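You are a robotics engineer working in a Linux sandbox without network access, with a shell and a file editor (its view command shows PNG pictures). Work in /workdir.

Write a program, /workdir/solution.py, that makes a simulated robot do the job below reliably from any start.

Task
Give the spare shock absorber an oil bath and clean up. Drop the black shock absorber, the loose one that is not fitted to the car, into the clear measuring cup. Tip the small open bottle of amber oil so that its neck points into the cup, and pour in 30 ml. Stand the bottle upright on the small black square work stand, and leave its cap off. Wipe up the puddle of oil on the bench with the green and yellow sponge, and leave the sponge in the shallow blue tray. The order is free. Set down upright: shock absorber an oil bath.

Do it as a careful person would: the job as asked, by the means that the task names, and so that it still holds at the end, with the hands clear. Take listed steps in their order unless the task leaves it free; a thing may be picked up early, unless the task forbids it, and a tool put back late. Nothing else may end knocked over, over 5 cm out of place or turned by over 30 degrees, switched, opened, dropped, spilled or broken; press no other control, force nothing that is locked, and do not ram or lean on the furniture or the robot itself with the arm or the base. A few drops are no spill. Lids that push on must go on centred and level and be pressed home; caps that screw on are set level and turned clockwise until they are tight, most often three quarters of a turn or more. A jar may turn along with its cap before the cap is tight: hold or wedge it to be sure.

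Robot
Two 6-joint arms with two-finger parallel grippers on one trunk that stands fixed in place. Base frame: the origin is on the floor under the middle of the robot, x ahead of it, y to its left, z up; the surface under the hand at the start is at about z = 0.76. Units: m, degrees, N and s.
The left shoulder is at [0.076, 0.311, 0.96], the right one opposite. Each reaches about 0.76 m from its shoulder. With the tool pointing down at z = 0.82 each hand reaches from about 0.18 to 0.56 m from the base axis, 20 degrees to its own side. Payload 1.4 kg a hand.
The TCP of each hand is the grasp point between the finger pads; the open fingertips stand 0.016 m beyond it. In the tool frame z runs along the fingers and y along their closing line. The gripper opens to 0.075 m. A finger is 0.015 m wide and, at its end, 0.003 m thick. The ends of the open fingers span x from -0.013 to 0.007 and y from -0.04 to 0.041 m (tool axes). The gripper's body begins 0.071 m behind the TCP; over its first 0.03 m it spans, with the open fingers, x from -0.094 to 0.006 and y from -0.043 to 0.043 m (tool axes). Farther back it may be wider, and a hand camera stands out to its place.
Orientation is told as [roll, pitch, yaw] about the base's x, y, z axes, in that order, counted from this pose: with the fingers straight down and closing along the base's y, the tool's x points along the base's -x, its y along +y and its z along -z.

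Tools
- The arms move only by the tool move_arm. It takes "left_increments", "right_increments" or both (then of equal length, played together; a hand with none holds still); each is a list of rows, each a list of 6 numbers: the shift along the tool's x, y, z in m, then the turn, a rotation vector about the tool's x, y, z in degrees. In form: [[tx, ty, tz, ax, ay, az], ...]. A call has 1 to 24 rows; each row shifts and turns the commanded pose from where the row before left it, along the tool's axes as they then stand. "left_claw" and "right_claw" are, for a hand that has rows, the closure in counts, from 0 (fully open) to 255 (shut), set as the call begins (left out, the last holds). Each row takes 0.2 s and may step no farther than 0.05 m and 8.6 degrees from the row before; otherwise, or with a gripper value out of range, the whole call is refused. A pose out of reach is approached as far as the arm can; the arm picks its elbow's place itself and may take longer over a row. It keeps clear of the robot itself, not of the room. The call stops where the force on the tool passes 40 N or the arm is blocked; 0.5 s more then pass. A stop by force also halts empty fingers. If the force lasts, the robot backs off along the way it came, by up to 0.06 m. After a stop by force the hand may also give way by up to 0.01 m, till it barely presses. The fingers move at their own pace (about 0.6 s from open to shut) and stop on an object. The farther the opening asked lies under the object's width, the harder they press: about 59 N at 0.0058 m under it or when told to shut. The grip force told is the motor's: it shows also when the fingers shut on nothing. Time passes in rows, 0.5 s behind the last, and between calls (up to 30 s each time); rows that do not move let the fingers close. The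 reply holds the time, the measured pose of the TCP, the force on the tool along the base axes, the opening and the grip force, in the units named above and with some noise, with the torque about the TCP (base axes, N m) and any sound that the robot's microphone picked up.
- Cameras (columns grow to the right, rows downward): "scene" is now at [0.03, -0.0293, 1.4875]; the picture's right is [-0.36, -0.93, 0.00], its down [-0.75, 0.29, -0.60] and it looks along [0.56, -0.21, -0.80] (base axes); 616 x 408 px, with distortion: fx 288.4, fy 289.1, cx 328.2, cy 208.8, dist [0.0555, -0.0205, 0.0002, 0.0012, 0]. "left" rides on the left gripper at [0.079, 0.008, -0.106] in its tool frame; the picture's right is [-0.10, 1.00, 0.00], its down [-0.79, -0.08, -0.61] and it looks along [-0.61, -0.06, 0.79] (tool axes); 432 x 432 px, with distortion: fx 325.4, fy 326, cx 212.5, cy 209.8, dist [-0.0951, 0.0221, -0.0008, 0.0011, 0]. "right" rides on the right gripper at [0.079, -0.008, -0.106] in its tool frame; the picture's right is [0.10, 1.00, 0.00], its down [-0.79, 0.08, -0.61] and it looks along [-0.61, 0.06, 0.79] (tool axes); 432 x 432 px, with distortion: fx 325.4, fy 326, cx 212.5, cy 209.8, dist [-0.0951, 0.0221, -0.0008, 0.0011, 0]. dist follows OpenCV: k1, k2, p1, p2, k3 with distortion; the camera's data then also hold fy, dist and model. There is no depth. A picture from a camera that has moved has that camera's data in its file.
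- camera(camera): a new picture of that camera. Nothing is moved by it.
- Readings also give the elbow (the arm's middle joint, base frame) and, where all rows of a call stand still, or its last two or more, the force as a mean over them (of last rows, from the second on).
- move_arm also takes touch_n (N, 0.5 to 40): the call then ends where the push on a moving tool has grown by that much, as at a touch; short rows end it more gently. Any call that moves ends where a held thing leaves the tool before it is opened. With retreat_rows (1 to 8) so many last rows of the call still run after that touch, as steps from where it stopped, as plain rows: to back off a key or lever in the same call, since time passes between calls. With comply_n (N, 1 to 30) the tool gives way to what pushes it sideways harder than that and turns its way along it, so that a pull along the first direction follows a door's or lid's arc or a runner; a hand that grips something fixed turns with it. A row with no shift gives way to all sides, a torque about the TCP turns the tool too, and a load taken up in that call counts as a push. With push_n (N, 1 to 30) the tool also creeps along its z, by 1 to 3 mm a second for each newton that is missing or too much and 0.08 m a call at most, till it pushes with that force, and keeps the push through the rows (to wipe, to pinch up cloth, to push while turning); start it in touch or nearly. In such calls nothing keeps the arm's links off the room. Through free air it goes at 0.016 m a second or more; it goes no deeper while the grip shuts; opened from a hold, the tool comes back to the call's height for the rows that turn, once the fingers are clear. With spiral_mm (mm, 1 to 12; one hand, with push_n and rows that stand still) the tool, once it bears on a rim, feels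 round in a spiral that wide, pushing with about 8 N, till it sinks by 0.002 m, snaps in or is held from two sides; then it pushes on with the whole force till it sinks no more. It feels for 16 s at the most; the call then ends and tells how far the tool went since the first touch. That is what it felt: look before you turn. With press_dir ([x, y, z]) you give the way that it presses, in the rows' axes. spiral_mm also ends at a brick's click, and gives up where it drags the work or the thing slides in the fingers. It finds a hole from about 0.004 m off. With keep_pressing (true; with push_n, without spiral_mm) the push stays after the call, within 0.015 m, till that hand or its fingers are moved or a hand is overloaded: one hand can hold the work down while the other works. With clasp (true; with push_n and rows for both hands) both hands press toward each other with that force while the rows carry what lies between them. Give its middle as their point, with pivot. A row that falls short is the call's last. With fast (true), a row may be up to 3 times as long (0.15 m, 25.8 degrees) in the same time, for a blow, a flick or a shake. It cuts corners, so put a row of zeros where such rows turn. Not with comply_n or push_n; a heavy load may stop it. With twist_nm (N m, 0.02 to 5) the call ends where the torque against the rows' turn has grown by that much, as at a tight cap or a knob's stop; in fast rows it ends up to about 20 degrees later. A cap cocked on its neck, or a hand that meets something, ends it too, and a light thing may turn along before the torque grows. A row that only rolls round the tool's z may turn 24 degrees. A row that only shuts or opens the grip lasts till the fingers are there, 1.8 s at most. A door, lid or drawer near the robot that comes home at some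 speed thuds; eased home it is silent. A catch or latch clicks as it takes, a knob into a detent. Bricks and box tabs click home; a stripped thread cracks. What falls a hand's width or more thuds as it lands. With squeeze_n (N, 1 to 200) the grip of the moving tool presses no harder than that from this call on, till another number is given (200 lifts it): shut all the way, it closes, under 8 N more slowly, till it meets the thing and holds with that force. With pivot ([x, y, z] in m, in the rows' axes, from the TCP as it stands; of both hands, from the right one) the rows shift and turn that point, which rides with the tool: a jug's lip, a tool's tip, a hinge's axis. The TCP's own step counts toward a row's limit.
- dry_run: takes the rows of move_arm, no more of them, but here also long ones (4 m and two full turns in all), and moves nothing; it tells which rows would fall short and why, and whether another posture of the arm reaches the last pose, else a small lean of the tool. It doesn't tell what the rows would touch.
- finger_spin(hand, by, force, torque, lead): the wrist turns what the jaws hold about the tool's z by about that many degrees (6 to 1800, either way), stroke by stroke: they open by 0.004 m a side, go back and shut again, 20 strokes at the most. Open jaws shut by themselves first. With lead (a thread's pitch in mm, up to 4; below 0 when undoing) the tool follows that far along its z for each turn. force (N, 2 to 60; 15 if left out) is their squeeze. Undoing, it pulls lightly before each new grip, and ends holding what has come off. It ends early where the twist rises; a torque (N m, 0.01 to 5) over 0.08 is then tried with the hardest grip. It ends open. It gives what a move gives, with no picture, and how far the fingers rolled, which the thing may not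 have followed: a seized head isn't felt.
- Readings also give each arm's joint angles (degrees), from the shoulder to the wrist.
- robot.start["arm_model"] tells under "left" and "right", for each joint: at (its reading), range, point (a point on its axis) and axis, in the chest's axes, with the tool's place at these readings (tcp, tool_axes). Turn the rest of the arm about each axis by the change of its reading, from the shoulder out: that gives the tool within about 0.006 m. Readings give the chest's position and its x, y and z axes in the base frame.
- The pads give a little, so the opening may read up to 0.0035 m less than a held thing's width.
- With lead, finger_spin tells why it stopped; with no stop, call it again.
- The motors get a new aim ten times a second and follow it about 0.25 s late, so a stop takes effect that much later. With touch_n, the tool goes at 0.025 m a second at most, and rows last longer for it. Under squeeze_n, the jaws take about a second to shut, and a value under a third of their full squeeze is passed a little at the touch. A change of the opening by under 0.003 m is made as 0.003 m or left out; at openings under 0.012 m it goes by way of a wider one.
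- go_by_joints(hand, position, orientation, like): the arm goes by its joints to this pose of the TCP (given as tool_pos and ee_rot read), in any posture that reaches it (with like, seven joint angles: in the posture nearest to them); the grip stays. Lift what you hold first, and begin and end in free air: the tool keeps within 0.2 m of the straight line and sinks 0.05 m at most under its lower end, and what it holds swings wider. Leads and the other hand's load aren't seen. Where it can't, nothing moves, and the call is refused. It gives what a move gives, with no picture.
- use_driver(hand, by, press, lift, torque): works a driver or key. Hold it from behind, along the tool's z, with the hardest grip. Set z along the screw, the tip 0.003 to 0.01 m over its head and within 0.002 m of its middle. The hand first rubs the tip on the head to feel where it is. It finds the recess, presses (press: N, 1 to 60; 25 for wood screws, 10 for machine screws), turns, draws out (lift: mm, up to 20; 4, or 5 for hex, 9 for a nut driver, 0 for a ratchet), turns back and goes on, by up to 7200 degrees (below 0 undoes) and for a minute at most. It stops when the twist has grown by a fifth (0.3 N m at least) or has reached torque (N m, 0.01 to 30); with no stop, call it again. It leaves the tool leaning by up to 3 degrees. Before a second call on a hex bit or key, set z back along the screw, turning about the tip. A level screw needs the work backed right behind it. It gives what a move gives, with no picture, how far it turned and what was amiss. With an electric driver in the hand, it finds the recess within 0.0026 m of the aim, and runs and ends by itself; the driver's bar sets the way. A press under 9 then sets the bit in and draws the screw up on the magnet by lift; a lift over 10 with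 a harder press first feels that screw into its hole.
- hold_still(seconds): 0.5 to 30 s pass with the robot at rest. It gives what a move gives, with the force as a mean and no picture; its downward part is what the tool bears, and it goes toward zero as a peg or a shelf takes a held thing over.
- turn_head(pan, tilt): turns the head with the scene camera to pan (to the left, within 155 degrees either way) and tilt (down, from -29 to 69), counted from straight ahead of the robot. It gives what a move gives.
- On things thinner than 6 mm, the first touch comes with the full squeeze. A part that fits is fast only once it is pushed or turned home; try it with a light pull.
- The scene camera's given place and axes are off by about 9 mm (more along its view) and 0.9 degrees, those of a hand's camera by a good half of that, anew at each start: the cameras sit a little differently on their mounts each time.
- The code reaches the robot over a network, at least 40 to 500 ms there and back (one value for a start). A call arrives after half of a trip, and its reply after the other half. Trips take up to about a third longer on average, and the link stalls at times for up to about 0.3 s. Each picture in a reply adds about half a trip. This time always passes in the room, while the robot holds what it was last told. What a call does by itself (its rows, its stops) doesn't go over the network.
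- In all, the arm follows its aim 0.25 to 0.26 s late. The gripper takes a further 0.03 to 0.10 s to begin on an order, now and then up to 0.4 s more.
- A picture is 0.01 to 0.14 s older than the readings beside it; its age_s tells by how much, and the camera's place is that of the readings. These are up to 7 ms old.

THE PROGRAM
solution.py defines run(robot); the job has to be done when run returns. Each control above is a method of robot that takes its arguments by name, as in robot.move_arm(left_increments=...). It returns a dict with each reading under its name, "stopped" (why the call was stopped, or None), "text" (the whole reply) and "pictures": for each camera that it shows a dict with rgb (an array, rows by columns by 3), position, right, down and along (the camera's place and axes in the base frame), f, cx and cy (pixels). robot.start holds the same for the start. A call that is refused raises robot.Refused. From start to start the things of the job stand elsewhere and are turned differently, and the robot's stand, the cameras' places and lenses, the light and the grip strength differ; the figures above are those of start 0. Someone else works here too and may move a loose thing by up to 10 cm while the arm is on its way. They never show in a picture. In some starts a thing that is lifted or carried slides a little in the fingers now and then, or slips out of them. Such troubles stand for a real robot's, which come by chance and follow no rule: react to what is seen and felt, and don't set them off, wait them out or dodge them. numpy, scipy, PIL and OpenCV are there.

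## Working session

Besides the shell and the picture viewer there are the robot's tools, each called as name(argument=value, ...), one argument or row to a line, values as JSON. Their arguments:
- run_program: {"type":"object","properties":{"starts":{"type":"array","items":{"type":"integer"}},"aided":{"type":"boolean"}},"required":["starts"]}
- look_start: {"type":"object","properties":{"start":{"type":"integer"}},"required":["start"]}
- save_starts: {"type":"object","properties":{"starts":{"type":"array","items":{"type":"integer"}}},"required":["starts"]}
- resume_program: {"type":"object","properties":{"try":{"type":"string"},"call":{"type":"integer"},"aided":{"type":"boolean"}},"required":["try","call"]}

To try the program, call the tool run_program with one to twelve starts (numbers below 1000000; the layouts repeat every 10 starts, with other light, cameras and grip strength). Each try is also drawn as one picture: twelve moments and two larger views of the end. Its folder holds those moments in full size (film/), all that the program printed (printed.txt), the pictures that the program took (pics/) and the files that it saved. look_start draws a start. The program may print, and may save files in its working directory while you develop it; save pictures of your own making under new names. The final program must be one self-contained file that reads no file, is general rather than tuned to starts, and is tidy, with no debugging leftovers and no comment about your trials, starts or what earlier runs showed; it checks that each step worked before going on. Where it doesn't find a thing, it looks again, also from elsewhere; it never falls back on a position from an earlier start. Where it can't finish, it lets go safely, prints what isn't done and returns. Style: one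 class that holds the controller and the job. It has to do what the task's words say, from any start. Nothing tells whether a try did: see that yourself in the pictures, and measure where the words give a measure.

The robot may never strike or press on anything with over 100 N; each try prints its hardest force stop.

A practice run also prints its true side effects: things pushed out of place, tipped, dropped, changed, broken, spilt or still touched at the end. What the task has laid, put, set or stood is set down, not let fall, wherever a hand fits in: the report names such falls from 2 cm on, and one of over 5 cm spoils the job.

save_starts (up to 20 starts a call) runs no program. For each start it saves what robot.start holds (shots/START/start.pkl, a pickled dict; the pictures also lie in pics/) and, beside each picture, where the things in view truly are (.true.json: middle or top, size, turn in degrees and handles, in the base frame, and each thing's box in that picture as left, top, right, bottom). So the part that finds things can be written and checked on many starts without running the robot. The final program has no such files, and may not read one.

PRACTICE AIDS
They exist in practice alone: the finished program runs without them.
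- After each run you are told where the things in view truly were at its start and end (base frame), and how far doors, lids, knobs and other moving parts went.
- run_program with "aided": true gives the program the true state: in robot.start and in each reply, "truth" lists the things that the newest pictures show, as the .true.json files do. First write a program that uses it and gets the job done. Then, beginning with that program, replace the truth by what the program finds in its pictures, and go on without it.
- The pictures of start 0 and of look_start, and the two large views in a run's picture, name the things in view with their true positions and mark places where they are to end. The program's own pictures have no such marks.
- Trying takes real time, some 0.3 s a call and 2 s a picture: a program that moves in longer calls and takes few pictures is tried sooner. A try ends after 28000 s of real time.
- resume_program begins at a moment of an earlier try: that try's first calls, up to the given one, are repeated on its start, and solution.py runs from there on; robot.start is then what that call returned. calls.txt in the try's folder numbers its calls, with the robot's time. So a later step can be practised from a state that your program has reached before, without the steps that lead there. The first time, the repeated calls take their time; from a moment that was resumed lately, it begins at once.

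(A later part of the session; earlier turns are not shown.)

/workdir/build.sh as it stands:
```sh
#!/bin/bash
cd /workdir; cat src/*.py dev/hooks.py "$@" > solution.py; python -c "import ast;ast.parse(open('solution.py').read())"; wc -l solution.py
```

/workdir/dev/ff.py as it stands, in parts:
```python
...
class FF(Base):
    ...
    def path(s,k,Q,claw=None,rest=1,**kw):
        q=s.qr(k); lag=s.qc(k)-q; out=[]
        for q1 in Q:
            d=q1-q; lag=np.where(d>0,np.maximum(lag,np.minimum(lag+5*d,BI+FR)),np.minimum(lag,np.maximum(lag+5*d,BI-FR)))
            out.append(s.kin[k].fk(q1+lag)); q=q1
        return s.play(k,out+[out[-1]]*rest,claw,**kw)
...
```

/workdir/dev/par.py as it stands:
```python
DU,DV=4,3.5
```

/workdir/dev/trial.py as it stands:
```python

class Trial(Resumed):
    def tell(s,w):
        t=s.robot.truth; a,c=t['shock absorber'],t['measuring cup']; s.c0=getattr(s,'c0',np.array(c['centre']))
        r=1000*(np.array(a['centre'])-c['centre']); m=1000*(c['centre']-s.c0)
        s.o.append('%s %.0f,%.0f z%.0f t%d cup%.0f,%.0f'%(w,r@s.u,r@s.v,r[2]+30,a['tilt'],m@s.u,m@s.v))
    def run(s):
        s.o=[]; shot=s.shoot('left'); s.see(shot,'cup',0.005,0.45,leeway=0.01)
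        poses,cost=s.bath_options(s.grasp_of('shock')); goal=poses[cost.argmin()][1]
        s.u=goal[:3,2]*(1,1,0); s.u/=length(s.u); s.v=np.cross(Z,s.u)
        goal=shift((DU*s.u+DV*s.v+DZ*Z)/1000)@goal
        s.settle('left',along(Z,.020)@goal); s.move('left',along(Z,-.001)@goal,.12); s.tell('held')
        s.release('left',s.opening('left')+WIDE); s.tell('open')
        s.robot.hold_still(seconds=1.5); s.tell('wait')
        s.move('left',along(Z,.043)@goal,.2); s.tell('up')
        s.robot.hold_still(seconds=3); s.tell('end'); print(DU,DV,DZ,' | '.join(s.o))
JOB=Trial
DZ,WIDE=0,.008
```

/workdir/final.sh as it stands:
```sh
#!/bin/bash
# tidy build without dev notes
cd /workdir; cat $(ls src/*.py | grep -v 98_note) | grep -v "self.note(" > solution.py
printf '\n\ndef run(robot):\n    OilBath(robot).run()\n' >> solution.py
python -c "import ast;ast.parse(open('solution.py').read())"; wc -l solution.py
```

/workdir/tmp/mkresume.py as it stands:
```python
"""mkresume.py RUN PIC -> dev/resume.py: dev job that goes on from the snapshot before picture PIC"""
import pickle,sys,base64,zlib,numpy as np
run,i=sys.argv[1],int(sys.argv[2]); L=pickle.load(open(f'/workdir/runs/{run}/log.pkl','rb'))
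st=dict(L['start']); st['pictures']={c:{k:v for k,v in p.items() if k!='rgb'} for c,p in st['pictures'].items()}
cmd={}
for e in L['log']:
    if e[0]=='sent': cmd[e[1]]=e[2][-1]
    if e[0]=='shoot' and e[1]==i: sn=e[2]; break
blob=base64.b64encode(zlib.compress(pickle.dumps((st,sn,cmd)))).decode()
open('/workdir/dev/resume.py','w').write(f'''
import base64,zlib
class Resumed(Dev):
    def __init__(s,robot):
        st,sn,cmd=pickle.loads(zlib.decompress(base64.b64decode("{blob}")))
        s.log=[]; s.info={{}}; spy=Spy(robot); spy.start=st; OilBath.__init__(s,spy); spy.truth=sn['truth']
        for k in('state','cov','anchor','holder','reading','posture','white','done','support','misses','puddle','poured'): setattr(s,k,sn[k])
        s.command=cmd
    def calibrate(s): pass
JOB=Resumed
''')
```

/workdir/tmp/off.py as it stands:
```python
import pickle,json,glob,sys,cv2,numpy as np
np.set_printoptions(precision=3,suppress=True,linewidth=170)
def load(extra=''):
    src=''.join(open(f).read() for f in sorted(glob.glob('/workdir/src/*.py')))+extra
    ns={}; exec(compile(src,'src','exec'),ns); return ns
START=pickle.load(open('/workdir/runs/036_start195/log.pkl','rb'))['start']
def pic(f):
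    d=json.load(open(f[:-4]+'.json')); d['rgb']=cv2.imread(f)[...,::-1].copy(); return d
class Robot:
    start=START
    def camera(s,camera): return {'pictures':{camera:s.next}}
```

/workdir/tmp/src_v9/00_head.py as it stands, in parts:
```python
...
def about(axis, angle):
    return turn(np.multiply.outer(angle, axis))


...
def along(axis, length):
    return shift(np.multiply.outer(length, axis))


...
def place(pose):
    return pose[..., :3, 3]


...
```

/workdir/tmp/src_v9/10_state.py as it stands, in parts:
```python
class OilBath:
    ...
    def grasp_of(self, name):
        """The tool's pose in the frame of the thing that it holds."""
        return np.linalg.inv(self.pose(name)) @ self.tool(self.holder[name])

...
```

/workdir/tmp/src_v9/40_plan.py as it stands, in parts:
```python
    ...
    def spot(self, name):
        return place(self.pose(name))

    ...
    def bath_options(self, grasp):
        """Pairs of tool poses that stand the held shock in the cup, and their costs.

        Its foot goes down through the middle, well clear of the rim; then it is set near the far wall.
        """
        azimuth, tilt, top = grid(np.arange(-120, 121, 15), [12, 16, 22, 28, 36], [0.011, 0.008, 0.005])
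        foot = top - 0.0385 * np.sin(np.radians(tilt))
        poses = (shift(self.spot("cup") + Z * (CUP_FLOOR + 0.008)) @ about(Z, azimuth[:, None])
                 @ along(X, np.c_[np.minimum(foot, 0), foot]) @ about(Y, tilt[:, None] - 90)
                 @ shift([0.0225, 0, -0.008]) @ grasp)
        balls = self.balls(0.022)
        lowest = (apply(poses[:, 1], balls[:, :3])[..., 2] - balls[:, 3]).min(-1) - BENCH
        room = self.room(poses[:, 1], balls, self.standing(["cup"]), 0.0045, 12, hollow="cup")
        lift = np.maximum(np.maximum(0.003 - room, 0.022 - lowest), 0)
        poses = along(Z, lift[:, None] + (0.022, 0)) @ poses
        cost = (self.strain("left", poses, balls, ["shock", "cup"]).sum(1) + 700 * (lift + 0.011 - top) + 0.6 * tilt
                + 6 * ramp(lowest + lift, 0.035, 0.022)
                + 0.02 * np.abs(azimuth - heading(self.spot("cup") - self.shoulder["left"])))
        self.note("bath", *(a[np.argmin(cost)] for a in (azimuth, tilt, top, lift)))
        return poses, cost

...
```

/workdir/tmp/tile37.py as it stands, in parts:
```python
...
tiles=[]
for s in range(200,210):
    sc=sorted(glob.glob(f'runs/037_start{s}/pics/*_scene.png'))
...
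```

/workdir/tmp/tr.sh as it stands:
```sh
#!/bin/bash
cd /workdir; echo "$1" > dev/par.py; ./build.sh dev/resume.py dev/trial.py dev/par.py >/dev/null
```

resume_program(
  try="060_start253",
  call=143,
  aided=true,
)

```text
start 253: the program ran to its end; ended at 331 s after 8 calls; force stops 0; side effects: none; picture: runs/070_start253/film.png
truly, at the start (base frame, m): shock absorber middle [0.381, 0.145, 0.768], turned 108.0 degrees; measuring cup middle [0.497, 0.216, 0.79], turned -168.0 degrees; shock oil bottle middle [0.521, 0.111, 0.814], turned -24.0 degrees; car work stand top [0.62, 0.1, 0.81], turned 180.0 degrees; sponge middle [0.428, -0.181, 0.776]; parts tray middle [0.555, -0.15, 0.77], turned -167.0 degrees; motor wire middle [0.651, -0.412, 0.762], turned -80.0 degrees; battery pack middle [0.655, -0.17, 0.771], turned -94.0 degrees; motor wire middle [0.686, -0.412, 0.762], turned -90.0 degrees; solder reel middle [0.665, -0.506, 0.772], turned -90.0 degrees; electric motor middle [0.755, -0.32, 0.787], turned -90.0 degrees; battery pack middle [0.725, -0.16, 0.771], turned -87.0 degrees; electric motor middle [0.755, -0.38, 0.787], turned -90.0 degrees; oil bottle cap middle [0.66, -0.02, 0.768], turned -90.0 degrees; soldering iron middle [0.75, -0.538, 0.794], turned -90.0 degrees; charger mode dial middle [0.831, -0.235, 0.81], turned to 0.0 degrees (shut 0.0, open 120.0)
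truly, at the end (base frame, m): shock absorber middle [0.51, 0.215, 0.794], turned 1.0 degrees; measuring cup middle [0.499, 0.217, 0.79], turned -167.0 degrees; shock oil bottle middle [0.617, 0.101, 0.864], turned -65.0 degrees; car work stand top [0.62, 0.1, 0.81], turned -180.0 degrees; sponge middle [0.552, -0.149, 0.78]; parts tray middle [0.552, -0.149, 0.77], turned -168.0 degrees; car work stand middle [0.62, 0.1, 0.785], turned -90.0 degrees; oil bottle cap middle [0.66, -0.02, 0.768], turned -90.0 degrees; front suspension arm middle [0.801, 0.188, 0.782], turned to -0.0 degrees (shut 0.0, open 6.0); front right car wheel middle [0.806, 0.223, 0.793], turned to -0.0 degrees (shut 0.0, open 360.0); right steering hub middle [0.809, 0.207, 0.792], turned to -0.0 degrees (shut -18.0, open 18.0); front suspension arm middle [0.795, 0.109, 0.782], turned to -0.0 degrees (shut 0.0, open 6.0); front left car wheel middle [0.794, 0.074, 0.793], turned to -0.0 degrees (shut 0.0, open 360.0); model car chassis middle [0.915, 0.146, 0.817], turned -90.0 degrees; battery pack middle [0.655, -0.17, 0.771], turned -94.0 degrees; kitchen scale middle [0.725, 0.585, 0.769], turned -90.0 degrees
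truly, parts that move: charger mode dial turns from 0 (shut) to 120 (open) degrees: 0 at the start, 0 to 0 on the way, 0 at the end; front suspension arm turns from 0 (shut) to 6 (open) degrees: -0 at the start, -0 to -0 on the way, -0 at the end; front right car wheel turns from 0 (shut) to 360 (open) degrees: -0 at the start, -0 to -0 on the way, -0 at the end; right steering hub turns from -18 (shut) to 18 (open) degrees: -0 at the start, -0 to -0 on the way, -0 at the end; front suspension arm turns from 0 (shut) to 6 (open) degrees: -0 at the start, -0 to -0 on the way, -0 at the end; left steering hub turns from -18 (shut) to 18 (open) degrees: -0 at the start, -0 to -0 on the way, -0 at the end; front left car wheel turns from 0 (shut) to 360 (open) degrees: -0 at the start, -0 to -0 on the way, -0 at the end
4 3.5 0 held 9,4 z36 t78 cup0,0 | open 11,1 z34 t74 cup2,1 | wait 11,1 z34 t74 cup2,1 | up 11,1 z34 t74 cup2,1 | end 11,1 z34 t74 cup2,1
```

```bash
cd /workdir && python tmp/mkresume.py 061_start256 56 && sed -i "s/cup%.0f,%.0f'%(w,r@s.u,r@s.v,r\[2\]+30,a\['tilt'\],m@s.u,m@s.v))/cup%.0f,%.0f t%d'%(w,r@s.u,r@s.v,r[2]+30,a['tilt'],m@s.u,m@s.v,c['tilt']))/" dev/trial.py && tmp/tr.sh "DU,DV=9,-2"
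```

```text
(no output)
```

resume_program(
  try="061_start256",
  call=161,
  aided=true,
)

```text
start 256: the program ran to its end; ended at 334 s after 8 calls; force stops 0; side effects: none; picture: runs/071_start256/film.png
truly, at the start (base frame, m): shock absorber middle [0.466, 0.08, 0.768], turned -9.0 degrees; measuring cup middle [0.569, 0.163, 0.79], turned 62.0 degrees; shock oil bottle middle [0.652, -0.041, 0.814], turned 143.0 degrees; car work stand top [0.72, 0.05, 0.81], turned 180.0 degrees; sponge middle [0.482, -0.202, 0.776]; parts tray middle [0.653, -0.199, 0.77], turned 38.0 degrees
truly, at the end (base frame, m): shock absorber middle [0.591, 0.154, 0.794], turned -152.0 degrees; measuring cup middle [0.579, 0.157, 0.79], turned 65.0 degrees; shock oil bottle middle [0.711, 0.05, 0.864], turned 162.0 degrees; car work stand top [0.72, 0.05, 0.81], turned 180.0 degrees; sponge middle [0.649, -0.206, 0.78]; parts tray middle [0.648, -0.205, 0.77], turned 39.0 degrees; car work stand middle [0.72, 0.05, 0.785], turned -90.0 degrees; oil bottle cap middle [0.76, -0.07, 0.768], turned -90.0 degrees; front suspension arm middle [0.901, 0.138, 0.782], turned to -0.0 degrees (shut 0.0, open 6.0); front right car wheel middle [0.906, 0.173, 0.793], turned to -0.0 degrees (shut 0.0, open 360.0); right steering hub middle [0.909, 0.157, 0.792], turned to -0.0 degrees (shut -18.0, open 18.0); front suspension arm middle [0.895, 0.059, 0.782], turned to -0.0 degrees (shut 0.0, open 6.0); front left car wheel middle [0.894, 0.024, 0.793], turned to -0.0 degrees (shut 0.0, open 360.0); model car chassis middle [1.015, 0.096, 0.817], turned -90.0 degrees; battery pack middle [0.755, -0.22, 0.771], turned -94.0 degrees; aerial nut middle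 [1.004, 0.092, 0.823], turned -90.0 degrees
truly, parts that move: front left car wheel turns from 0 (shut) to 360 (open) degrees: -0 at the start, -0 to -0 on the way, -0 at the end; front suspension arm turns from 0 (shut) to 6 (open) degrees: -0 at the start, -0 to -0 on the way, -0 at the end; front suspension arm turns from 0 (shut) to 6 (open) degrees: -0 at the start, -0 to -0 on the way, -0 at the end; right steering hub turns from -18 (shut) to 18 (open) degrees: -0 at the start, -0 to -0 on the way, -0 at the end; front right car wheel turns from 0 (shut) to 360 (open) degrees: -0 at the start, -0 to -0 on the way, -0 at the end; kitchen scale tare button slides from 0 (shut) to 2 (open) mm: -0 at the start, -0 to -0 on the way, -0 at the end; charger mode dial turns from 0 (shut) to 120 (open) degrees: 0 at the start, 0 to 0 on the way, 0 at the end; front suspension arm turns from 0 (shut) to 6 (open) degrees: -0 at the start, -0 to -0 on the way, -0 at the end
9 -2 0 held 10,-2 z34 t79 cup0,0 t0 | open 12,0 z34 t76 cup2,-1 t0 | wait 12,0 z34 t76 cup2,-1 t0 | up 12,0 z34 t76 cup2,-1 t0 | end 12,0 z34 t76 cup2,-1 t0
```

```bash
/workdir/tmp/tr.sh "DU,DV=5,-3"
```

```text
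(no output)
```

resume_program(
  try="061_start256",
  call=161,
  aided=true,
)

```text
start 256: the program ran to its end; ended at 334 s after 8 calls; force stops 0; side effects: none; picture: runs/072_start256/film.png
truly, at the start (base frame, m): shock absorber middle [0.466, 0.08, 0.768], turned -9.0 degrees; measuring cup middle [0.569, 0.163, 0.79], turned 62.0 degrees; shock oil bottle middle [0.652, -0.041, 0.814], turned 143.0 degrees; car work stand top [0.72, 0.05, 0.81], turned 180.0 degrees; sponge middle [0.482, -0.202, 0.776]; parts tray middle [0.653, -0.199, 0.77], turned 38.0 degrees
truly, at the end (base frame, m): shock absorber middle [0.586, 0.158, 0.794], turned -141.0 degrees; measuring cup middle [0.575, 0.158, 0.79], turned 56.0 degrees; shock oil bottle middle [0.711, 0.05, 0.864], turned 162.0 degrees; car work stand top [0.72, 0.05, 0.81], turned 180.0 degrees; sponge middle [0.649, -0.206, 0.78]; parts tray middle [0.648, -0.205, 0.77], turned 39.0 degrees; car work stand middle [0.72, 0.05, 0.785], turned -90.0 degrees; oil bottle cap middle [0.76, -0.07, 0.768], turned -90.0 degrees; front suspension arm middle [0.901, 0.138, 0.782], turned to -0.0 degrees (shut 0.0, open 6.0); front right car wheel middle [0.906, 0.173, 0.793], turned to -0.0 degrees (shut 0.0, open 360.0); right steering hub middle [0.909, 0.157, 0.792], turned to -0.0 degrees (shut -18.0, open 18.0); front suspension arm middle [0.895, 0.059, 0.782], turned to -0.0 degrees (shut 0.0, open 6.0); front left car wheel middle [0.894, 0.024, 0.793], turned to -0.0 degrees (shut 0.0, open 360.0); battery pack middle [0.755, -0.22, 0.771], turned -94.0 degrees; model car chassis middle [1.015, 0.096, 0.817], turned -90.0 degrees; aerial nut middle [1.004,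 0.092, 0.823], turned -90.0 degrees
truly, parts that move: front suspension arm turns from 0 (shut) to 6 (open) degrees: -0 at the start, -0 to -0 on the way, -0 at the end; front right car wheel turns from 0 (shut) to 360 (open) degrees: -0 at the start, -0 to -0 on the way, -0 at the end; right steering hub turns from -18 (shut) to 18 (open) degrees: -0 at the start, -0 to -0 on the way, -0 at the end; front suspension arm turns from 0 (shut) to 6 (open) degrees: -0 at the start, -0 to -0 on the way, -0 at the end; front left car wheel turns from 0 (shut) to 360 (open) degrees: -0 at the start, -0 to -0 on the way, -0 at the end
5 -3 0 held 10,-3 z34 t79 cup0,0 t0 | open 11,-0 z34 t76 cup2,-1 t0 | wait 11,-0 z34 t76 cup2,-1 t0 | up 11,3 z34 t77 cup2,-1 t0 | end 11,3 z34 t77 cup2,-1 t0
```

```bash
cd /workdir && python - <<'E'
s=open('src/40_plan.py').read()
old='''        poses = along(Z, lift[:, None] + (0.022, 0)) @ poses
'''
new='''        farther = along(about(Z, azimuth)[:, :3, 0], [0, 0.004]).swapaxes(0, 1)
        poses = farther @ along(Z, lift[:, None] + (0.022, 0)) @ poses
'''
if old in s:
    s=s.replace(old,new)
    s=s.replace('''        Its foot goes down through the middle, well clear of the rim; then it is set near the far wall.
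''','''        Its foot goes down through the middle, well clear of the rim; then it is set so near the far wall that
        the fingertips may nudge the cup along, since a foot that stands short of the middle slides away.
''')
    open('src/40_plan.py','w').write(s)
E
grep -n "def bath_options" -A26 src/40_plan.py; python - <<'E'
import sys; sys.path.insert(0,'/workdir/tmp')
from off import *
ns=load(); O=ns['OilBath']; place=ns['place']
class J(O):
    def note(s,*a): print(a)
L=pickle.load(open('/workdir/runs/060_start253/log.pkl','rb')); sn=[e for e in L['log'] if e[0]=='shoot' and e[1]==50][0][2]
R=Robot(); R.start=L['start']; j=J(R)
for k in ('state','cov','anchor','holder','reading','posture','white','done','support','misses'): setattr(j,k,sn[k])
p,c=j.bath_options(j.grasp_of('shock')); g=p[c.argmin()]
print(p.shape,1000*(place(g@np.linalg.inv(j.grasp_of('shock'))@ns['along'](ns['Z'],.008))-j.spot('cup')))
E
```

```text
210:    def bath_options(self, grasp):
211-        """Pairs of tool poses that stand the held shock in the cup, and their costs.
212-
213-        Its foot goes down through the middle, well clear of the rim; then it is set so near the far wall that
214-        the fingertips may nudge the cup along, since a foot that stands short of the middle slides away.
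215-        """
216-        azimuth, tilt, top = grid(np.arange(-120, 121, 15), [12, 16, 22, 28, 36], [0.011, 0.008, 0.005])
217-        foot = top - 0.0385 * np.sin(np.radians(tilt))
218-        poses = (shift(self.spot("cup") + Z * (CUP_FLOOR + 0.008)) @ about(Z, azimuth[:, None])
219-                 @ along(X, np.c_[np.minimum(foot, 0), foot]) @ about(Y, tilt[:, None] - 90)
220-                 @ shift([0.0225, 0, -0.008]) @ grasp)
221-        balls = self.balls(0.022)
222-        lowest = (apply(poses[:, 1], balls[:, :3])[..., 2] - balls[:, 3]).min(-1) - BENCH
223-        room = self.room(poses[:, 1], balls, self.standing(["cup"]), 0.0045, 12, hollow="cup")
224-        lift = np.maximum(np.maximum(0.003 - room, 0.022 - lowest), 0)
225-        farther = along(about(Z, azimuth)[:, :3, 0], [0, 0.004]).swapaxes(0, 1)
226-        poses = farther @ along(Z, lift[:, None] + (0.022, 0)) @ poses
227-        cost = (self.strain("left", poses, balls, ["shock", "cup"]).sum(1) + 700 * (lift + 0.011 - top) + 0.6 * tilt
228-                + 6 * ramp(lowest + lift, 0.035, 0.022)
229-                + 0.02 * np.abs(azimuth - heading(self.spot("cup") - self.shoulder["left"])))
230-        self.note("bath", *(a[np.argmin(cost)] for a in (azimuth, tilt, top, lift)))
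231-        return poses, cost
232-
233-    def plan_sponge(self):
234-        lean, side = grid(np.arange(-10, 41, 10), np.arange(-15, 16, 5))
235-        grasps = along(Z, 0.016) @ hand(0, lean, side) @ along(Z, -0.014)
236-        target = self.spot("sponge") if self.puddle is None else self.puddle.mean(0)
('bath', np.float64(-15.0), np.float64(12.0), np.float64(0.011), np.float64(0.0))
(255, 2, 4, 4) [[ 4.519 -1.211 55.008]
 [11.276 -3.021 33.008]]
```

```bash
cd /workdir && ./final.sh && awk 'length>120' solution.py | wc -l && grep -nE "note|pickle|truth|open\(|imwrite" solution.py; cp solution.py tmp/final_v11.py
```

```text
1522 solution.py
0
```

run_program(
  starts=[260,261,262,263,264,265,266,267,268,269],
)

```text
start 260: the program ran to its end; ended at 414 s after 198 calls; force stops 0; side effects: none; picture: runs/073_start260/film.png
truly, at the start (base frame, m): shock absorber middle [0.368, 0.114, 0.768], turned 28.0 degrees; measuring cup middle [0.504, 0.145, 0.79], turned 62.0 degrees; shock oil bottle middle [0.584, -0.058, 0.814], turned -125.0 degrees; car work stand top [0.62, 0.1, 0.81], turned 180.0 degrees; sponge middle [0.422, -0.133, 0.776]; parts tray middle [0.564, -0.188, 0.77], turned 76.0 degrees; motor wire middle [0.651, -0.412, 0.762], turned -80.0 degrees; battery pack middle [0.655, -0.17, 0.771], turned -94.0 degrees; motor wire middle [0.686, -0.412, 0.762], turned -90.0 degrees; electric motor middle [0.755, -0.32, 0.787], turned -90.0 degrees; battery pack middle [0.725, -0.16, 0.771], turned -87.0 degrees; electric motor middle [0.755, -0.38, 0.787], turned -90.0 degrees; oil bottle cap middle [0.66, -0.02, 0.768], turned -90.0 degrees; charger mode dial middle [0.831, -0.235, 0.81], turned to 0.0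 degrees (shut 0.0, open 120.0); car work stand middle [0.62, 0.1, 0.785], turned -90.0 degrees
truly, at the end (base frame, m): shock absorber middle [0.519, 0.142, 0.794], turned -174.0 degrees; measuring cup middle [0.509, 0.144, 0.79], turned 63.0 degrees; shock oil bottle middle [0.623, 0.1, 0.864], turned -71.0 degrees; car work stand top [0.62, 0.1, 0.81], turned 180.0 degrees; sponge middle [0.565, -0.196, 0.78]; parts tray middle [0.563, -0.196, 0.77], turned 77.0 degrees
truly, parts that move: charger mode dial turns from 0 (shut) to 120 (open) degrees: 0 at the start, 0 to 0 on the way, 0 at the end; front left car wheel turns from 0 (shut) to 360 (open) degrees: -0 at the start, -0 to -0 on the way, -0 at the end; front suspension arm turns from 0 (shut) to 6 (open) degrees: -0 at the start, -0 to -0 on the way, -0 at the end; front suspension arm turns from 0 (shut) to 6 (open) degrees: -0 at the start, -0 to -0 on the way, -0 at the end; front right car wheel turns from 0 (shut) to 360 (open) degrees: -0 at the start, -0 to -0 on the way, -0 at the end; right steering hub turns from -18 (shut) to 18 (open) degrees: -0 at the start, -0 to -0 on the way, -0 at the end; left steering hub turns from -18 (shut) to 18 (open) degrees: -0 at the start, -0 to -0 on the way, -0 at the end; charger start key slides from 0 (shut) to 2 (open) mm: -0 at the start, -0 to -0 on the way, -0 at the end
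bathe_shock: the shock slipped from the fingers
The cup was last measured at 30.4 ml of oil.

start 261: the program ran to its end; ended at 357 s after 172 calls; force stops 0; side effects: none; picture: runs/073_start261/film.png
truly, at the start (base frame, m): shock absorber middle [0.545, 0.268, 0.768], turned -149.0 degrees; measuring cup middle [0.442, 0.188, 0.79], turned 85.0 degrees; shock oil bottle middle [0.62, 0.008, 0.814], turned 174.0 degrees; car work stand top [0.67, 0.15, 0.81], turned -180.0 degrees; sponge middle [0.434, -0.069, 0.776]; parts tray middle [0.593, -0.101, 0.77], turned -51.0 degrees; solder reel middle [0.715, -0.456, 0.772], turned -90.0 degrees; battery pack middle [0.705, -0.12, 0.771], turned -94.0 degrees; electric motor middle [0.805, -0.33, 0.787], turned -90.0 degrees; electric motor middle [0.805, -0.27, 0.787], turned -90.0 degrees; battery pack middle [0.775, -0.11, 0.771], turned -87.0 degrees; car work stand middle [0.67, 0.15, 0.785], turned -90.0 degrees
truly, at the end (base frame, m): shock absorber middle [0.461, 0.183, 0.794], turned -166.0 degrees; measuring cup middle [0.45, 0.187, 0.79], turned 86.0 degrees; shock oil bottle middle [0.669, 0.148, 0.864], turned 172.0 degrees; car work stand top [0.67, 0.15, 0.81], turned 180.0 degrees; sponge middle [0.588, -0.089, 0.781]; parts tray middle [0.587, -0.09, 0.77], turned -54.0 degrees
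truly, parts that move: front left car wheel turns from 0 (shut) to 360 (open) degrees: -0 at the start, -0 to -0 on the way, -0 at the end; left steering hub turns from -18 (shut) to 18 (open) degrees: -0 at the start, -0 to -0 on the way, -0 at the end; front suspension arm turns from 0 (shut) to 6 (open) degrees: -0 at the start, -0 to -0 on the way, -0 at the end; front suspension arm turns from 0 (shut) to 6 (open) degrees: -0 at the start, -0 to -0 on the way, -0 at the end; right steering hub turns from -18 (shut) to 18 (open) degrees: -0 at the start, -0 to -0 on the way, -0 at the end; front right car wheel turns from 0 (shut) to 360 (open) degrees: -0 at the start, -0 to -0 on the way, -0 at the end; charger mode dial turns from 0 (shut) to 120 (open) degrees: 0 at the start, 0 to 0 on the way, 0 at the end; front suspension arm turns from 0 (shut) to 6 (open) degrees: -0 at the start, -0 to -0 on the way, -0 at the end
The cup was last measured at 29.2 ml of oil.

start 262: the program ran to its end; ended at 340 s after 176 calls; force stops 0; side effects: none; picture: runs/073_start262/film.png
truly, at the start (base frame, m): shock absorber middle [0.506, 0.197, 0.768], turned -7.0 degrees; measuring cup middle [0.558, 0.275, 0.79], turned 0.0 degrees; shock oil bottle middle [0.575, -0.028, 0.814], turned 178.0 degrees; car work stand top [0.67, 0.1, 0.81], turned 180.0 degrees; sponge middle [0.421, -0.134, 0.776]; parts tray middle [0.549, -0.167, 0.77], turned -51.0 degrees; motor wire middle [0.701, -0.412, 0.762], turned -80.0 degrees; battery pack middle [0.705, -0.17, 0.771], turned -94.0 degrees; motor wire middle [0.736, -0.412, 0.762], turned -90.0 degrees; battery pack middle [0.775, -0.16, 0.771], turned -87.0 degrees; electric motor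 middle [0.805, -0.32, 0.787], turned -90.0 degrees; electric motor middle [0.805, -0.38, 0.787], turned -90.0 degrees; oil bottle cap middle [0.71, -0.02, 0.768], turned -90.0 degrees
truly, at the end (base frame, m): shock absorber middle [0.577, 0.275, 0.794], turned 19.0 degrees; measuring cup middle [0.565, 0.275, 0.79], turned -4.0 degrees; shock oil bottle middle [0.669, 0.102, 0.864], turned -164.0 degrees; car work stand top [0.67, 0.1, 0.81], turned 180.0 degrees; sponge middle [0.546, -0.157, 0.78]; parts tray middle [0.545, -0.158, 0.77], turned -52.0 degrees
truly, parts that move: front left car wheel turns from 0 (shut) to 360 (open) degrees: -0 at the start, -0 to -0 on the way, -0 at the end; front suspension arm turns from 0 (shut) to 6 (open) degrees: -0 at the start, -0 to -0 on the way, -0 at the end; front suspension arm turns from 0 (shut) to 6 (open) degrees: -0 at the start, -0 to -0 on the way, -0 at the end; front right car wheel turns from 0 (shut) to 360 (open) degrees: -0 at the start, -0 to -0 on the way, -0 at the end; right steering hub turns from -18 (shut) to 18 (open) degrees: -0 at the start, -0 to -0 on the way, -0 at the end; kitchen scale tare button slides from 0 (shut) to 2 (open) mm: -0 at the start, -0 to -0 on the way, -0 at the end; left steering hub turns from -18 (shut) to 18 (open) degrees: -0 at the start, -0 to -0 on the way, -0 at the end; charger mode dial turns from 0 (shut) to 120 (open) degrees: 0 at the start, 0 to 0 on the way, 0 at the end
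The cup was last measured at 29.7 ml of oil.

start 263: the program ran to its end; ended at 298 s after 152 calls; force stops 0; side effects: none; picture: runs/073_start263/film.png
truly, at the start (base frame, m): shock absorber middle [0.381, 0.145, 0.768], turned 108.0 degrees; measuring cup middle [0.497, 0.216, 0.79], turned -168.0 degrees; shock oil bottle middle [0.521, 0.111, 0.814], turned -24.0 degrees; car work stand top [0.62, 0.1, 0.81], turned 180.0 degrees; sponge middle [0.428, -0.181, 0.776]; parts tray middle [0.555, -0.15, 0.77], turned -167.0 degrees; battery pack middle [0.655, -0.17, 0.771], turned -94.0 degrees; solder reel middle [0.665, -0.506, 0.772], turned -90.0 degrees; electric motor middle [0.755, -0.32, 0.787], turned -90.0 degrees; battery pack middle [0.725, -0.16, 0.771], turned -87.0 degrees; electric motor middle [0.755, -0.38, 0.787], turned -90.0 degrees; oil bottle cap middle [0.66, -0.02, 0.768], turned -90.0 degrees; charger mode dial middle [0.831, -0.235, 0.81], turned to 0.0 degrees (shut 0.0, open 120.0); soldering iron middle [0.75, -0.538, 0.794], turned -90.0 degrees; car work stand middle [0.62, 0.1, 0.785], turned -90.0 degrees
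truly, at the end (base frame, m): shock absorber middle [0.513, 0.213, 0.794], turned 5.0 degrees; measuring cup middle [0.501, 0.216, 0.79], turned -169.0 degrees; shock oil bottle middle [0.617, 0.1, 0.864], turned -65.0 degrees; car work stand top [0.62, 0.1, 0.81], turned -180.0 degrees; sponge middle [0.55, -0.145, 0.78]; parts tray middle [0.55, -0.146, 0.77], turned -168.0 degrees
truly, parts that move: charger mode dial turns from 0 (shut) to 120 (open) degrees: 0 at the start, 0 to 0 on the way, 0 at the end; front left car wheel turns from 0 (shut) to 360 (open) degrees: -0 at the start, -0 to -0 on the way, -0 at the end; front suspension arm turns from 0 (shut) to 6 (open) degrees: -0 at the start, -0 to -0 on the way, -0 at the end; front suspension arm turns from 0 (shut) to 6 (open) degrees: -0 at the start, -0 to -0 on the way, -0 at the end; front right car wheel turns from 0 (shut) to 360 (open) degrees: -0 at the start, -0 to -0 on the way, -0 at the end; left steering hub turns from -18 (shut) to 18 (open) degrees: -0 at the start, -0 to -0 on the way, -0 at the end; right steering hub turns from -18 (shut) to 18 (open) degrees: -0 at the start, -0 to -0 on the way, -0 at the end; charger start key slides from 0 (shut) to 2 (open) mm: -0 at the start, -0 to -0 on the way, -0 at the end
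The cup was last measured at 30.0 ml of oil.

start 264: the program ran to its end; ended at 373 s after 171 calls; force stops 0; side effects: none; picture: runs/073_start264/film.png
truly, at the start (base frame, m): shock absorber middle [0.467, 0.166, 0.768], turned 20.0 degrees; measuring cup middle [0.585, 0.138, 0.79], turned -154.0 degrees; shock oil bottle middle [0.64, -0.057, 0.814], turned -15.0 degrees; car work stand top [0.72, 0.05, 0.81], turned 180.0 degrees; sponge middle [0.466, -0.14, 0.776]; parts tray middle [0.621, -0.187, 0.77], turned 110.0 degrees; battery pack middle [0.755, -0.22, 0.771], turned -94.0 degrees; oil bottle cap middle [0.76, -0.07, 0.768], turned -90.0 degrees
truly, at the end (base frame, m): shock absorber middle [0.599, 0.133, 0.794], turned -168.0 degrees; measuring cup middle [0.588, 0.137, 0.79], turned -153.0 degrees; shock oil bottle middle [0.715, 0.054, 0.864], turned 14.0 degrees; car work stand top [0.72, 0.05, 0.81], turned 180.0 degrees; sponge middle [0.62, -0.199, 0.78]; parts tray middle [0.618, -0.2, 0.77], turned 109.0 degrees
truly, parts that move: front left car wheel turns from 0 (shut) to 360 (open) degrees: -0 at the start, -0 to -0 on the way, -0 at the end; front suspension arm turns from 0 (shut) to 6 (open) degrees: -0 at the start, -0 to -0 on the way, -0 at the end; front suspension arm turns from 0 (shut) to 6 (open) degrees: -0 at the start, -0 to -0 on the way, -0 at the end; right steering hub turns from -18 (shut) to 18 (open) degrees: -0 at the start, -0 to -0 on the way, -0 at the end; front right car wheel turns from 0 (shut) to 360 (open) degrees: -0 at the start, -0 to -0 on the way, -0 at the end; left steering hub turns from -18 (shut) to 18 (open) degrees: -0 at the start, -0 to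 -0 on the way, -0 at the end; charger mode dial turns from 0 (shut) to 120 (open) degrees: 0 at the start, 0 to 0 on the way, 0 at the end; motor shaft turns from 0 (shut) to 360 (open) degrees: 0 at the start, 0 to 0 on the way, 0 at the end
The cup was last measured at 29.9 ml of oil.

start 265: the program ran to its end; ended at 301 s after 167 calls; force stops 0; side effects: none; picture: runs/073_start265/film.png
truly, at the start (base frame, m): shock absorber middle [0.473, 0.273, 0.768], turned -126.0 degrees; measuring cup middle [0.614, 0.314, 0.79], turned 127.0 degrees; shock oil bottle middle [0.655, 0.027, 0.814], turned -92.0 degrees; car work stand top [0.72, 0.15, 0.81], turned 180.0 degrees; sponge middle [0.547, -0.027, 0.776]; parts tray middle [0.632, -0.148, 0.77], turned 164.0 degrees; motor wire middle [0.751, -0.362, 0.762], turned -80.0 degrees; solder reel middle [0.765, -0.456, 0.772], turned -90.0 degrees; motor wire middle [0.786, -0.362, 0.762], turned -90.0 degrees; battery pack middle [0.755, -0.12, 0.771], turned -94.0 degrees
truly, at the end (base frame, m): shock absorber middle [0.632, 0.314, 0.794], turned 33.0 degrees; measuring cup middle [0.619, 0.313, 0.79], turned 127.0 degrees; shock oil bottle middle [0.719, 0.151, 0.864], turned -80.0 degrees; car work stand top [0.72, 0.15, 0.81], turned -180.0 degrees; sponge middle [0.63, -0.138, 0.78]; parts tray middle [0.63, -0.14, 0.77], turned 164.0 degrees
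truly, parts that move: front left car wheel turns from 0 (shut) to 360 (open) degrees: -0 at the start, -0 to -0 on the way, -0 at the end; front suspension arm turns from 0 (shut) to 6 (open) degrees: -0 at the start, -0 to -0 on the way, -0 at the end; front suspension arm turns from 0 (shut) to 6 (open) degrees: -0 at the start, -0 to -0 on the way, -0 at the end; front right car wheel turns from 0 (shut) to 360 (open) degrees: -0 at the start, -0 to -0 on the way, -0 at the end; right steering hub turns from -18 (shut) to 18 (open) degrees: -0 at the start, -0 to -0 on the way, -0 at the end; kitchen scale tare button slides from 0 (shut) to 2 (open) mm: -0 at the start, -0 to -0 on the way, -0 at the end; left steering hub turns from -18 (shut) to 18 (open) degrees: -0 at the start, -0 to -0 on the way, -0 at the end; charger mode dial turns from 0 (shut) to 120 (open) degrees: 0 at the start, 0 to 0 on the way, 0 at the end
The cup was last measured at 30.3 ml of oil.

start 266: the program ran to its end; ended at 430 s after 194 calls; force stops 0; side effects: none; picture: runs/073_start266/film.png
truly, at the start (base frame, m): shock absorber middle [0.466, 0.08, 0.768], turned -9.0 degrees; measuring cup middle [0.569, 0.163, 0.79], turned 62.0 degrees; shock oil bottle middle [0.652, -0.041, 0.814], turned 143.0 degrees; car work stand top [0.72, 0.05, 0.81], turned 180.0 degrees; sponge middle [0.482, -0.202, 0.776]; parts tray middle [0.653, -0.199, 0.77], turned 38.0 degrees; battery pack middle [0.755, -0.22, 0.771], turned -94.0 degrees; oil bottle cap middle [0.76, -0.07, 0.768], turned -90.0 degrees
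truly, at the end (base frame, m): shock absorber middle [0.586, 0.159, 0.794], turned -168.0 degrees; measuring cup middle [0.575, 0.162, 0.79], turned 66.0 degrees; shock oil bottle middle [0.716, 0.05, 0.864], turned 163.0 degrees; car work stand top [0.72, 0.05, 0.81], turned 180.0 degrees; sponge middle [0.651, -0.205, 0.78]; parts tray middle [0.65, -0.203, 0.77], turned 41.0 degrees
truly, parts that move: front left car wheel turns from 0 (shut) to 360 (open) degrees: -0 at the start, -0 to -0 on the way, -0 at the end; front suspension arm turns from 0 (shut) to 6 (open) degrees: -0 at the start, -0 to -0 on the way, -0 at the end; front suspension arm turns from 0 (shut) to 6 (open) degrees: -0 at the start, -0 to -0 on the way, -0 at the end; right steering hub turns from -18 (shut) to 18 (open) degrees: -0 at the start, -0 to -0 on the way, -0 at the end; front right car wheel turns from 0 (shut) to 360 (open) degrees: -0 at the start, -0 to -0 on the way, -0 at the end; left steering hub turns from -18 (shut) to 18 (open) degrees: -0 at the start, -0 to -0 on the way, -0 at the end; charger mode dial turns from 0 (shut) to 120 (open) degrees: 0 at the start, 0 to 0 on the way, 0 at the end; motor shaft turns from 0 (shut) to 360 (open) degrees: 0 at the start, 0 to 0 on the way, 0 at the end
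pour: the bottle slipped from the fingers
The cup was last measured at 29.7 ml of oil.

start 267: the program ran to its end; ended at 371 s after 178 calls; force stops 0; side effects: none; picture: runs/073_start267/film.png
truly, at the start (base frame, m): shock absorber middle [0.379, 0.201, 0.768], turned 53.0 degrees; measuring cup middle [0.49, 0.159, 0.79], turned -122.0 degrees; shock oil bottle middle [0.508, -0.114, 0.814], turned -109.0 degrees; car work stand top [0.62, 0.1, 0.81], turned 180.0 degrees; sponge middle [0.389, -0.087, 0.776]; parts tray middle [0.458, -0.22, 0.77], turned -108.0 degrees; motor wire middle [0.651, -0.412, 0.762], turned -80.0 degrees; battery pack middle [0.655, -0.17, 0.771], turned -94.0 degrees; motor wire middle [0.686, -0.412, 0.762], turned -90.0 degrees; electric motor middle [0.755, -0.32, 0.787], turned -90.0 degrees; battery pack middle [0.725, -0.16, 0.771], turned -87.0 degrees; electric motor middle [0.755, -0.38, 0.787], turned -90.0 degrees; oil bottle cap middle [0.66, -0.02, 0.768], turned -90.0 degrees; car work stand middle [0.62, 0.1, 0.785], turned -90.0 degrees; charger mode dial middle [0.831, -0.235, 0.81], turned to 0.0 degrees (shut 0.0, open 120.0)
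truly, at the end (base frame, m): shock absorber middle [0.511, 0.154, 0.794], turned 179.0 degrees; measuring cup middle [0.5, 0.157, 0.79], turned -122.0 degrees; shock oil bottle middle [0.62, 0.1, 0.864], turned -62.0 degrees; car work stand top [0.62, 0.1, 0.81], turned -180.0 degrees; sponge middle [0.456, -0.223, 0.78]; parts tray middle [0.456, -0.223, 0.77], turned -108.0 degrees
truly, parts that move: charger mode dial turns from 0 (shut) to 120 (open) degrees: 0 at the start, 0 to 0 on the way, 0 at the end; front left car wheel turns from 0 (shut) to 360 (open) degrees: -0 at the start, -0 to -0 on the way, -0 at the end; left steering hub turns from -18 (shut) to 18 (open) degrees: -0 at the start, -0 to -0 on the way, -0 at the end; front suspension arm turns from 0 (shut) to 6 (open) degrees: -0 at the start, -0 to -0 on the way, -0 at the end; front suspension arm turns from 0 (shut) to 6 (open) degrees: -0 at the start, -0 to -0 on the way, -0 at the end; right steering hub turns from -18 (shut) to 18 (open) degrees: -0 at the start, -0 to -0 on the way, -0 at the end; front right car wheel turns from 0 (shut) to 360 (open) degrees: -0 at the start, -0 to -0 on the way, -0 at the end; kitchen scale tare button slides from 0 (shut) to 2 (open) mm: -0 at the start, -0 to -0 on the way, -0 at the end
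bathe_shock: the shock is not where it was expected
The cup was last measured at 29.7 ml of oil.

start 268: the program ran to its end; ended at 277 s after 157 calls; force stops 0; side effects: none; picture: runs/073_start268/film.png
truly, at the start (base frame, m): shock absorber middle [0.387, 0.299, 0.768], turned -100.0 degrees; measuring cup middle [0.494, 0.248, 0.79], turned -74.0 degrees; shock oil bottle middle [0.565, 0.025, 0.814], turned -147.0 degrees; car work stand top [0.62, 0.15, 0.81], turned 180.0 degrees; sponge middle [0.436, -0.04, 0.776]; parts tray middle [0.52, -0.2, 0.77], turned -157.0 degrees; motor wire middle [0.651, -0.362, 0.762], turned -80.0 degrees; motor wire middle [0.686, -0.362, 0.762], turned -90.0 degrees; solder reel middle [0.665, -0.456, 0.772], turned -90.0 degrees; battery pack middle [0.655, -0.12, 0.771], turned -94.0 degrees; electric motor middle [0.755, -0.33, 0.787], turned -90.0 degrees; electric motor middle [0.755, -0.27, 0.787], turned -90.0 degrees; battery pack middle [0.725, -0.11, 0.771], turned -87.0 degrees; car work stand middle [0.62, 0.15, 0.785], turned -90.0 degrees; soldering iron middle [0.75, -0.488, 0.794], turned -90.0 degrees; soldering iron rest middle [0.75, -0.52, 0.781], turned -90.0 degrees
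truly, at the end (base frame, m): shock absorber middle [0.509, 0.249, 0.794], turned 31.0 degrees; measuring cup middle [0.497, 0.248, 0.79], turned -74.0 degrees; shock oil bottle middle [0.616, 0.15, 0.864], turned -122.0 degrees; car work stand top [0.62, 0.15, 0.81], turned 180.0 degrees; sponge middle [0.514, -0.201, 0.78]; parts tray middle [0.514, -0.201, 0.77], turned -157.0 degrees
truly, parts that move: front left car wheel turns from 0 (shut) to 360 (open) degrees: -0 at the start, -0 to -0 on the way, -0 at the end; left steering hub turns from -18 (shut) to 18 (open) degrees: -0 at the start, -0 to -0 on the way, -0 at the end; front suspension arm turns from 0 (shut) to 6 (open) degrees: -0 at the start, -0 to -0 on the way, -0 at the end; front suspension arm turns from 0 (shut) to 6 (open) degrees: -0 at the start, -0 to -0 on the way, -0 at the end; right steering hub turns from -18 (shut) to 18 (open) degrees: -0 at the start, -0 to -0 on the way, -0 at the end; front right car wheel turns from 0 (shut) to 360 (open) degrees: -0 at the start, -0 to -0 on the way, -0 at the end; kitchen scale tare button slides from 0 (shut) to 2 (open) mm: -0 at the start, -0 to -0 on the way, -0 at the end; charger mode dial turns from 0 (shut) to 120 (open) degrees: 0 at the start, 0 to 0 on the way, 0 at the end
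The cup was last measured at 30.6 ml of oil.

start 269: the program ran to its end; ended at 323 s after 166 calls; force stops 0; side effects: none; picture: runs/073_start269/film.png
truly, at the start (base frame, m): shock absorber middle [0.436, 0.103, 0.768], turned -36.0 degrees; measuring cup middle [0.537, 0.173, 0.79], turned 72.0 degrees; shock oil bottle middle [0.635, -0.054, 0.814], turned -162.0 degrees; car work stand top [0.67, 0.05, 0.81], turned 180.0 degrees; sponge middle [0.426, -0.165, 0.776]; parts tray middle [0.592, -0.305, 0.77], turned 67.0 degrees
truly, at the end (base frame, m): shock absorber middle [0.553, 0.167, 0.794], turned -158.0 degrees; measuring cup middle [0.542, 0.17, 0.79], turned 72.0 degrees; shock oil bottle middle [0.67, 0.051, 0.864], turned 176.0 degrees; car work stand top [0.67, 0.05, 0.81], turned 180.0 degrees; sponge middle [0.593, -0.313, 0.78]; parts tray middle [0.591, -0.313, 0.77], turned 67.0 degrees
truly, parts that move: front left car wheel turns from 0 (shut) to 360 (open) degrees: -0 at the start, -0 to -0 on the way, -0 at the end; front suspension arm turns from 0 (shut) to 6 (open) degrees: -0 at the start, -0 to -0 on the way, -0 at the end; front suspension arm turns from 0 (shut) to 6 (open) degrees: -0 at the start, -0 to -0 on the way, -0 at the end; right steering hub turns from -18 (shut) to 18 (open) degrees: -0 at the start, -0 to -0 on the way, -0 at the end; front right car wheel turns from 0 (shut) to 360 (open) degrees: -0 at the start, -0 to -0 on the way, -0 at the end; kitchen scale tare button slides from 0 (shut) to 2 (open) mm: -0 at the start, -0 to -0 on the way, -0 at the end; left steering hub turns from -18 (shut) to 18 (open) degrees: -0 at the start, -0 to -0 on the way,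 -0 at the end; charger mode dial turns from 0 (shut) to 120 (open) degrees: 0 at the start, 0 to 0 on the way, 0 at the end
The cup was last measured at 29.4 ml of oil.
```

```bash
cd /workdir; cat tmp/tile37.py; sed 's/range(200,210)/range(260,270)/; s/037_/073_/' tmp/tile37.py > tmp/tile73.py && python tmp/tile73.py
```

```text
import glob, cv2, numpy as np
rows=[]
tiles=[]
for s in range(200,210):
    sc=sorted(glob.glob(f'runs/037_start{s}/pics/*_scene.png'))
    a=cv2.imread(sc[1]); b=cv2.imread(sc[-1])
    def crop(i,t):
        c=cv2.resize(i[130:280,190:430],None,fx=1.6,fy=1.6,interpolation=cv2.INTER_CUBIC)
        cv2.putText(c,t,(4,16),0,0.55,(0,0,255),2); return c
    tiles.append(np.hstack([crop(a,f'{s} before'),crop(b,f'{s} after')]))
img=np.vstack([np.hstack(tiles[i:i+2]) for i in range(0,10,2)])
cv2.imwrite('tmp/tile37.png',img); print(img.shape)
(1200, 1536, 3)
```

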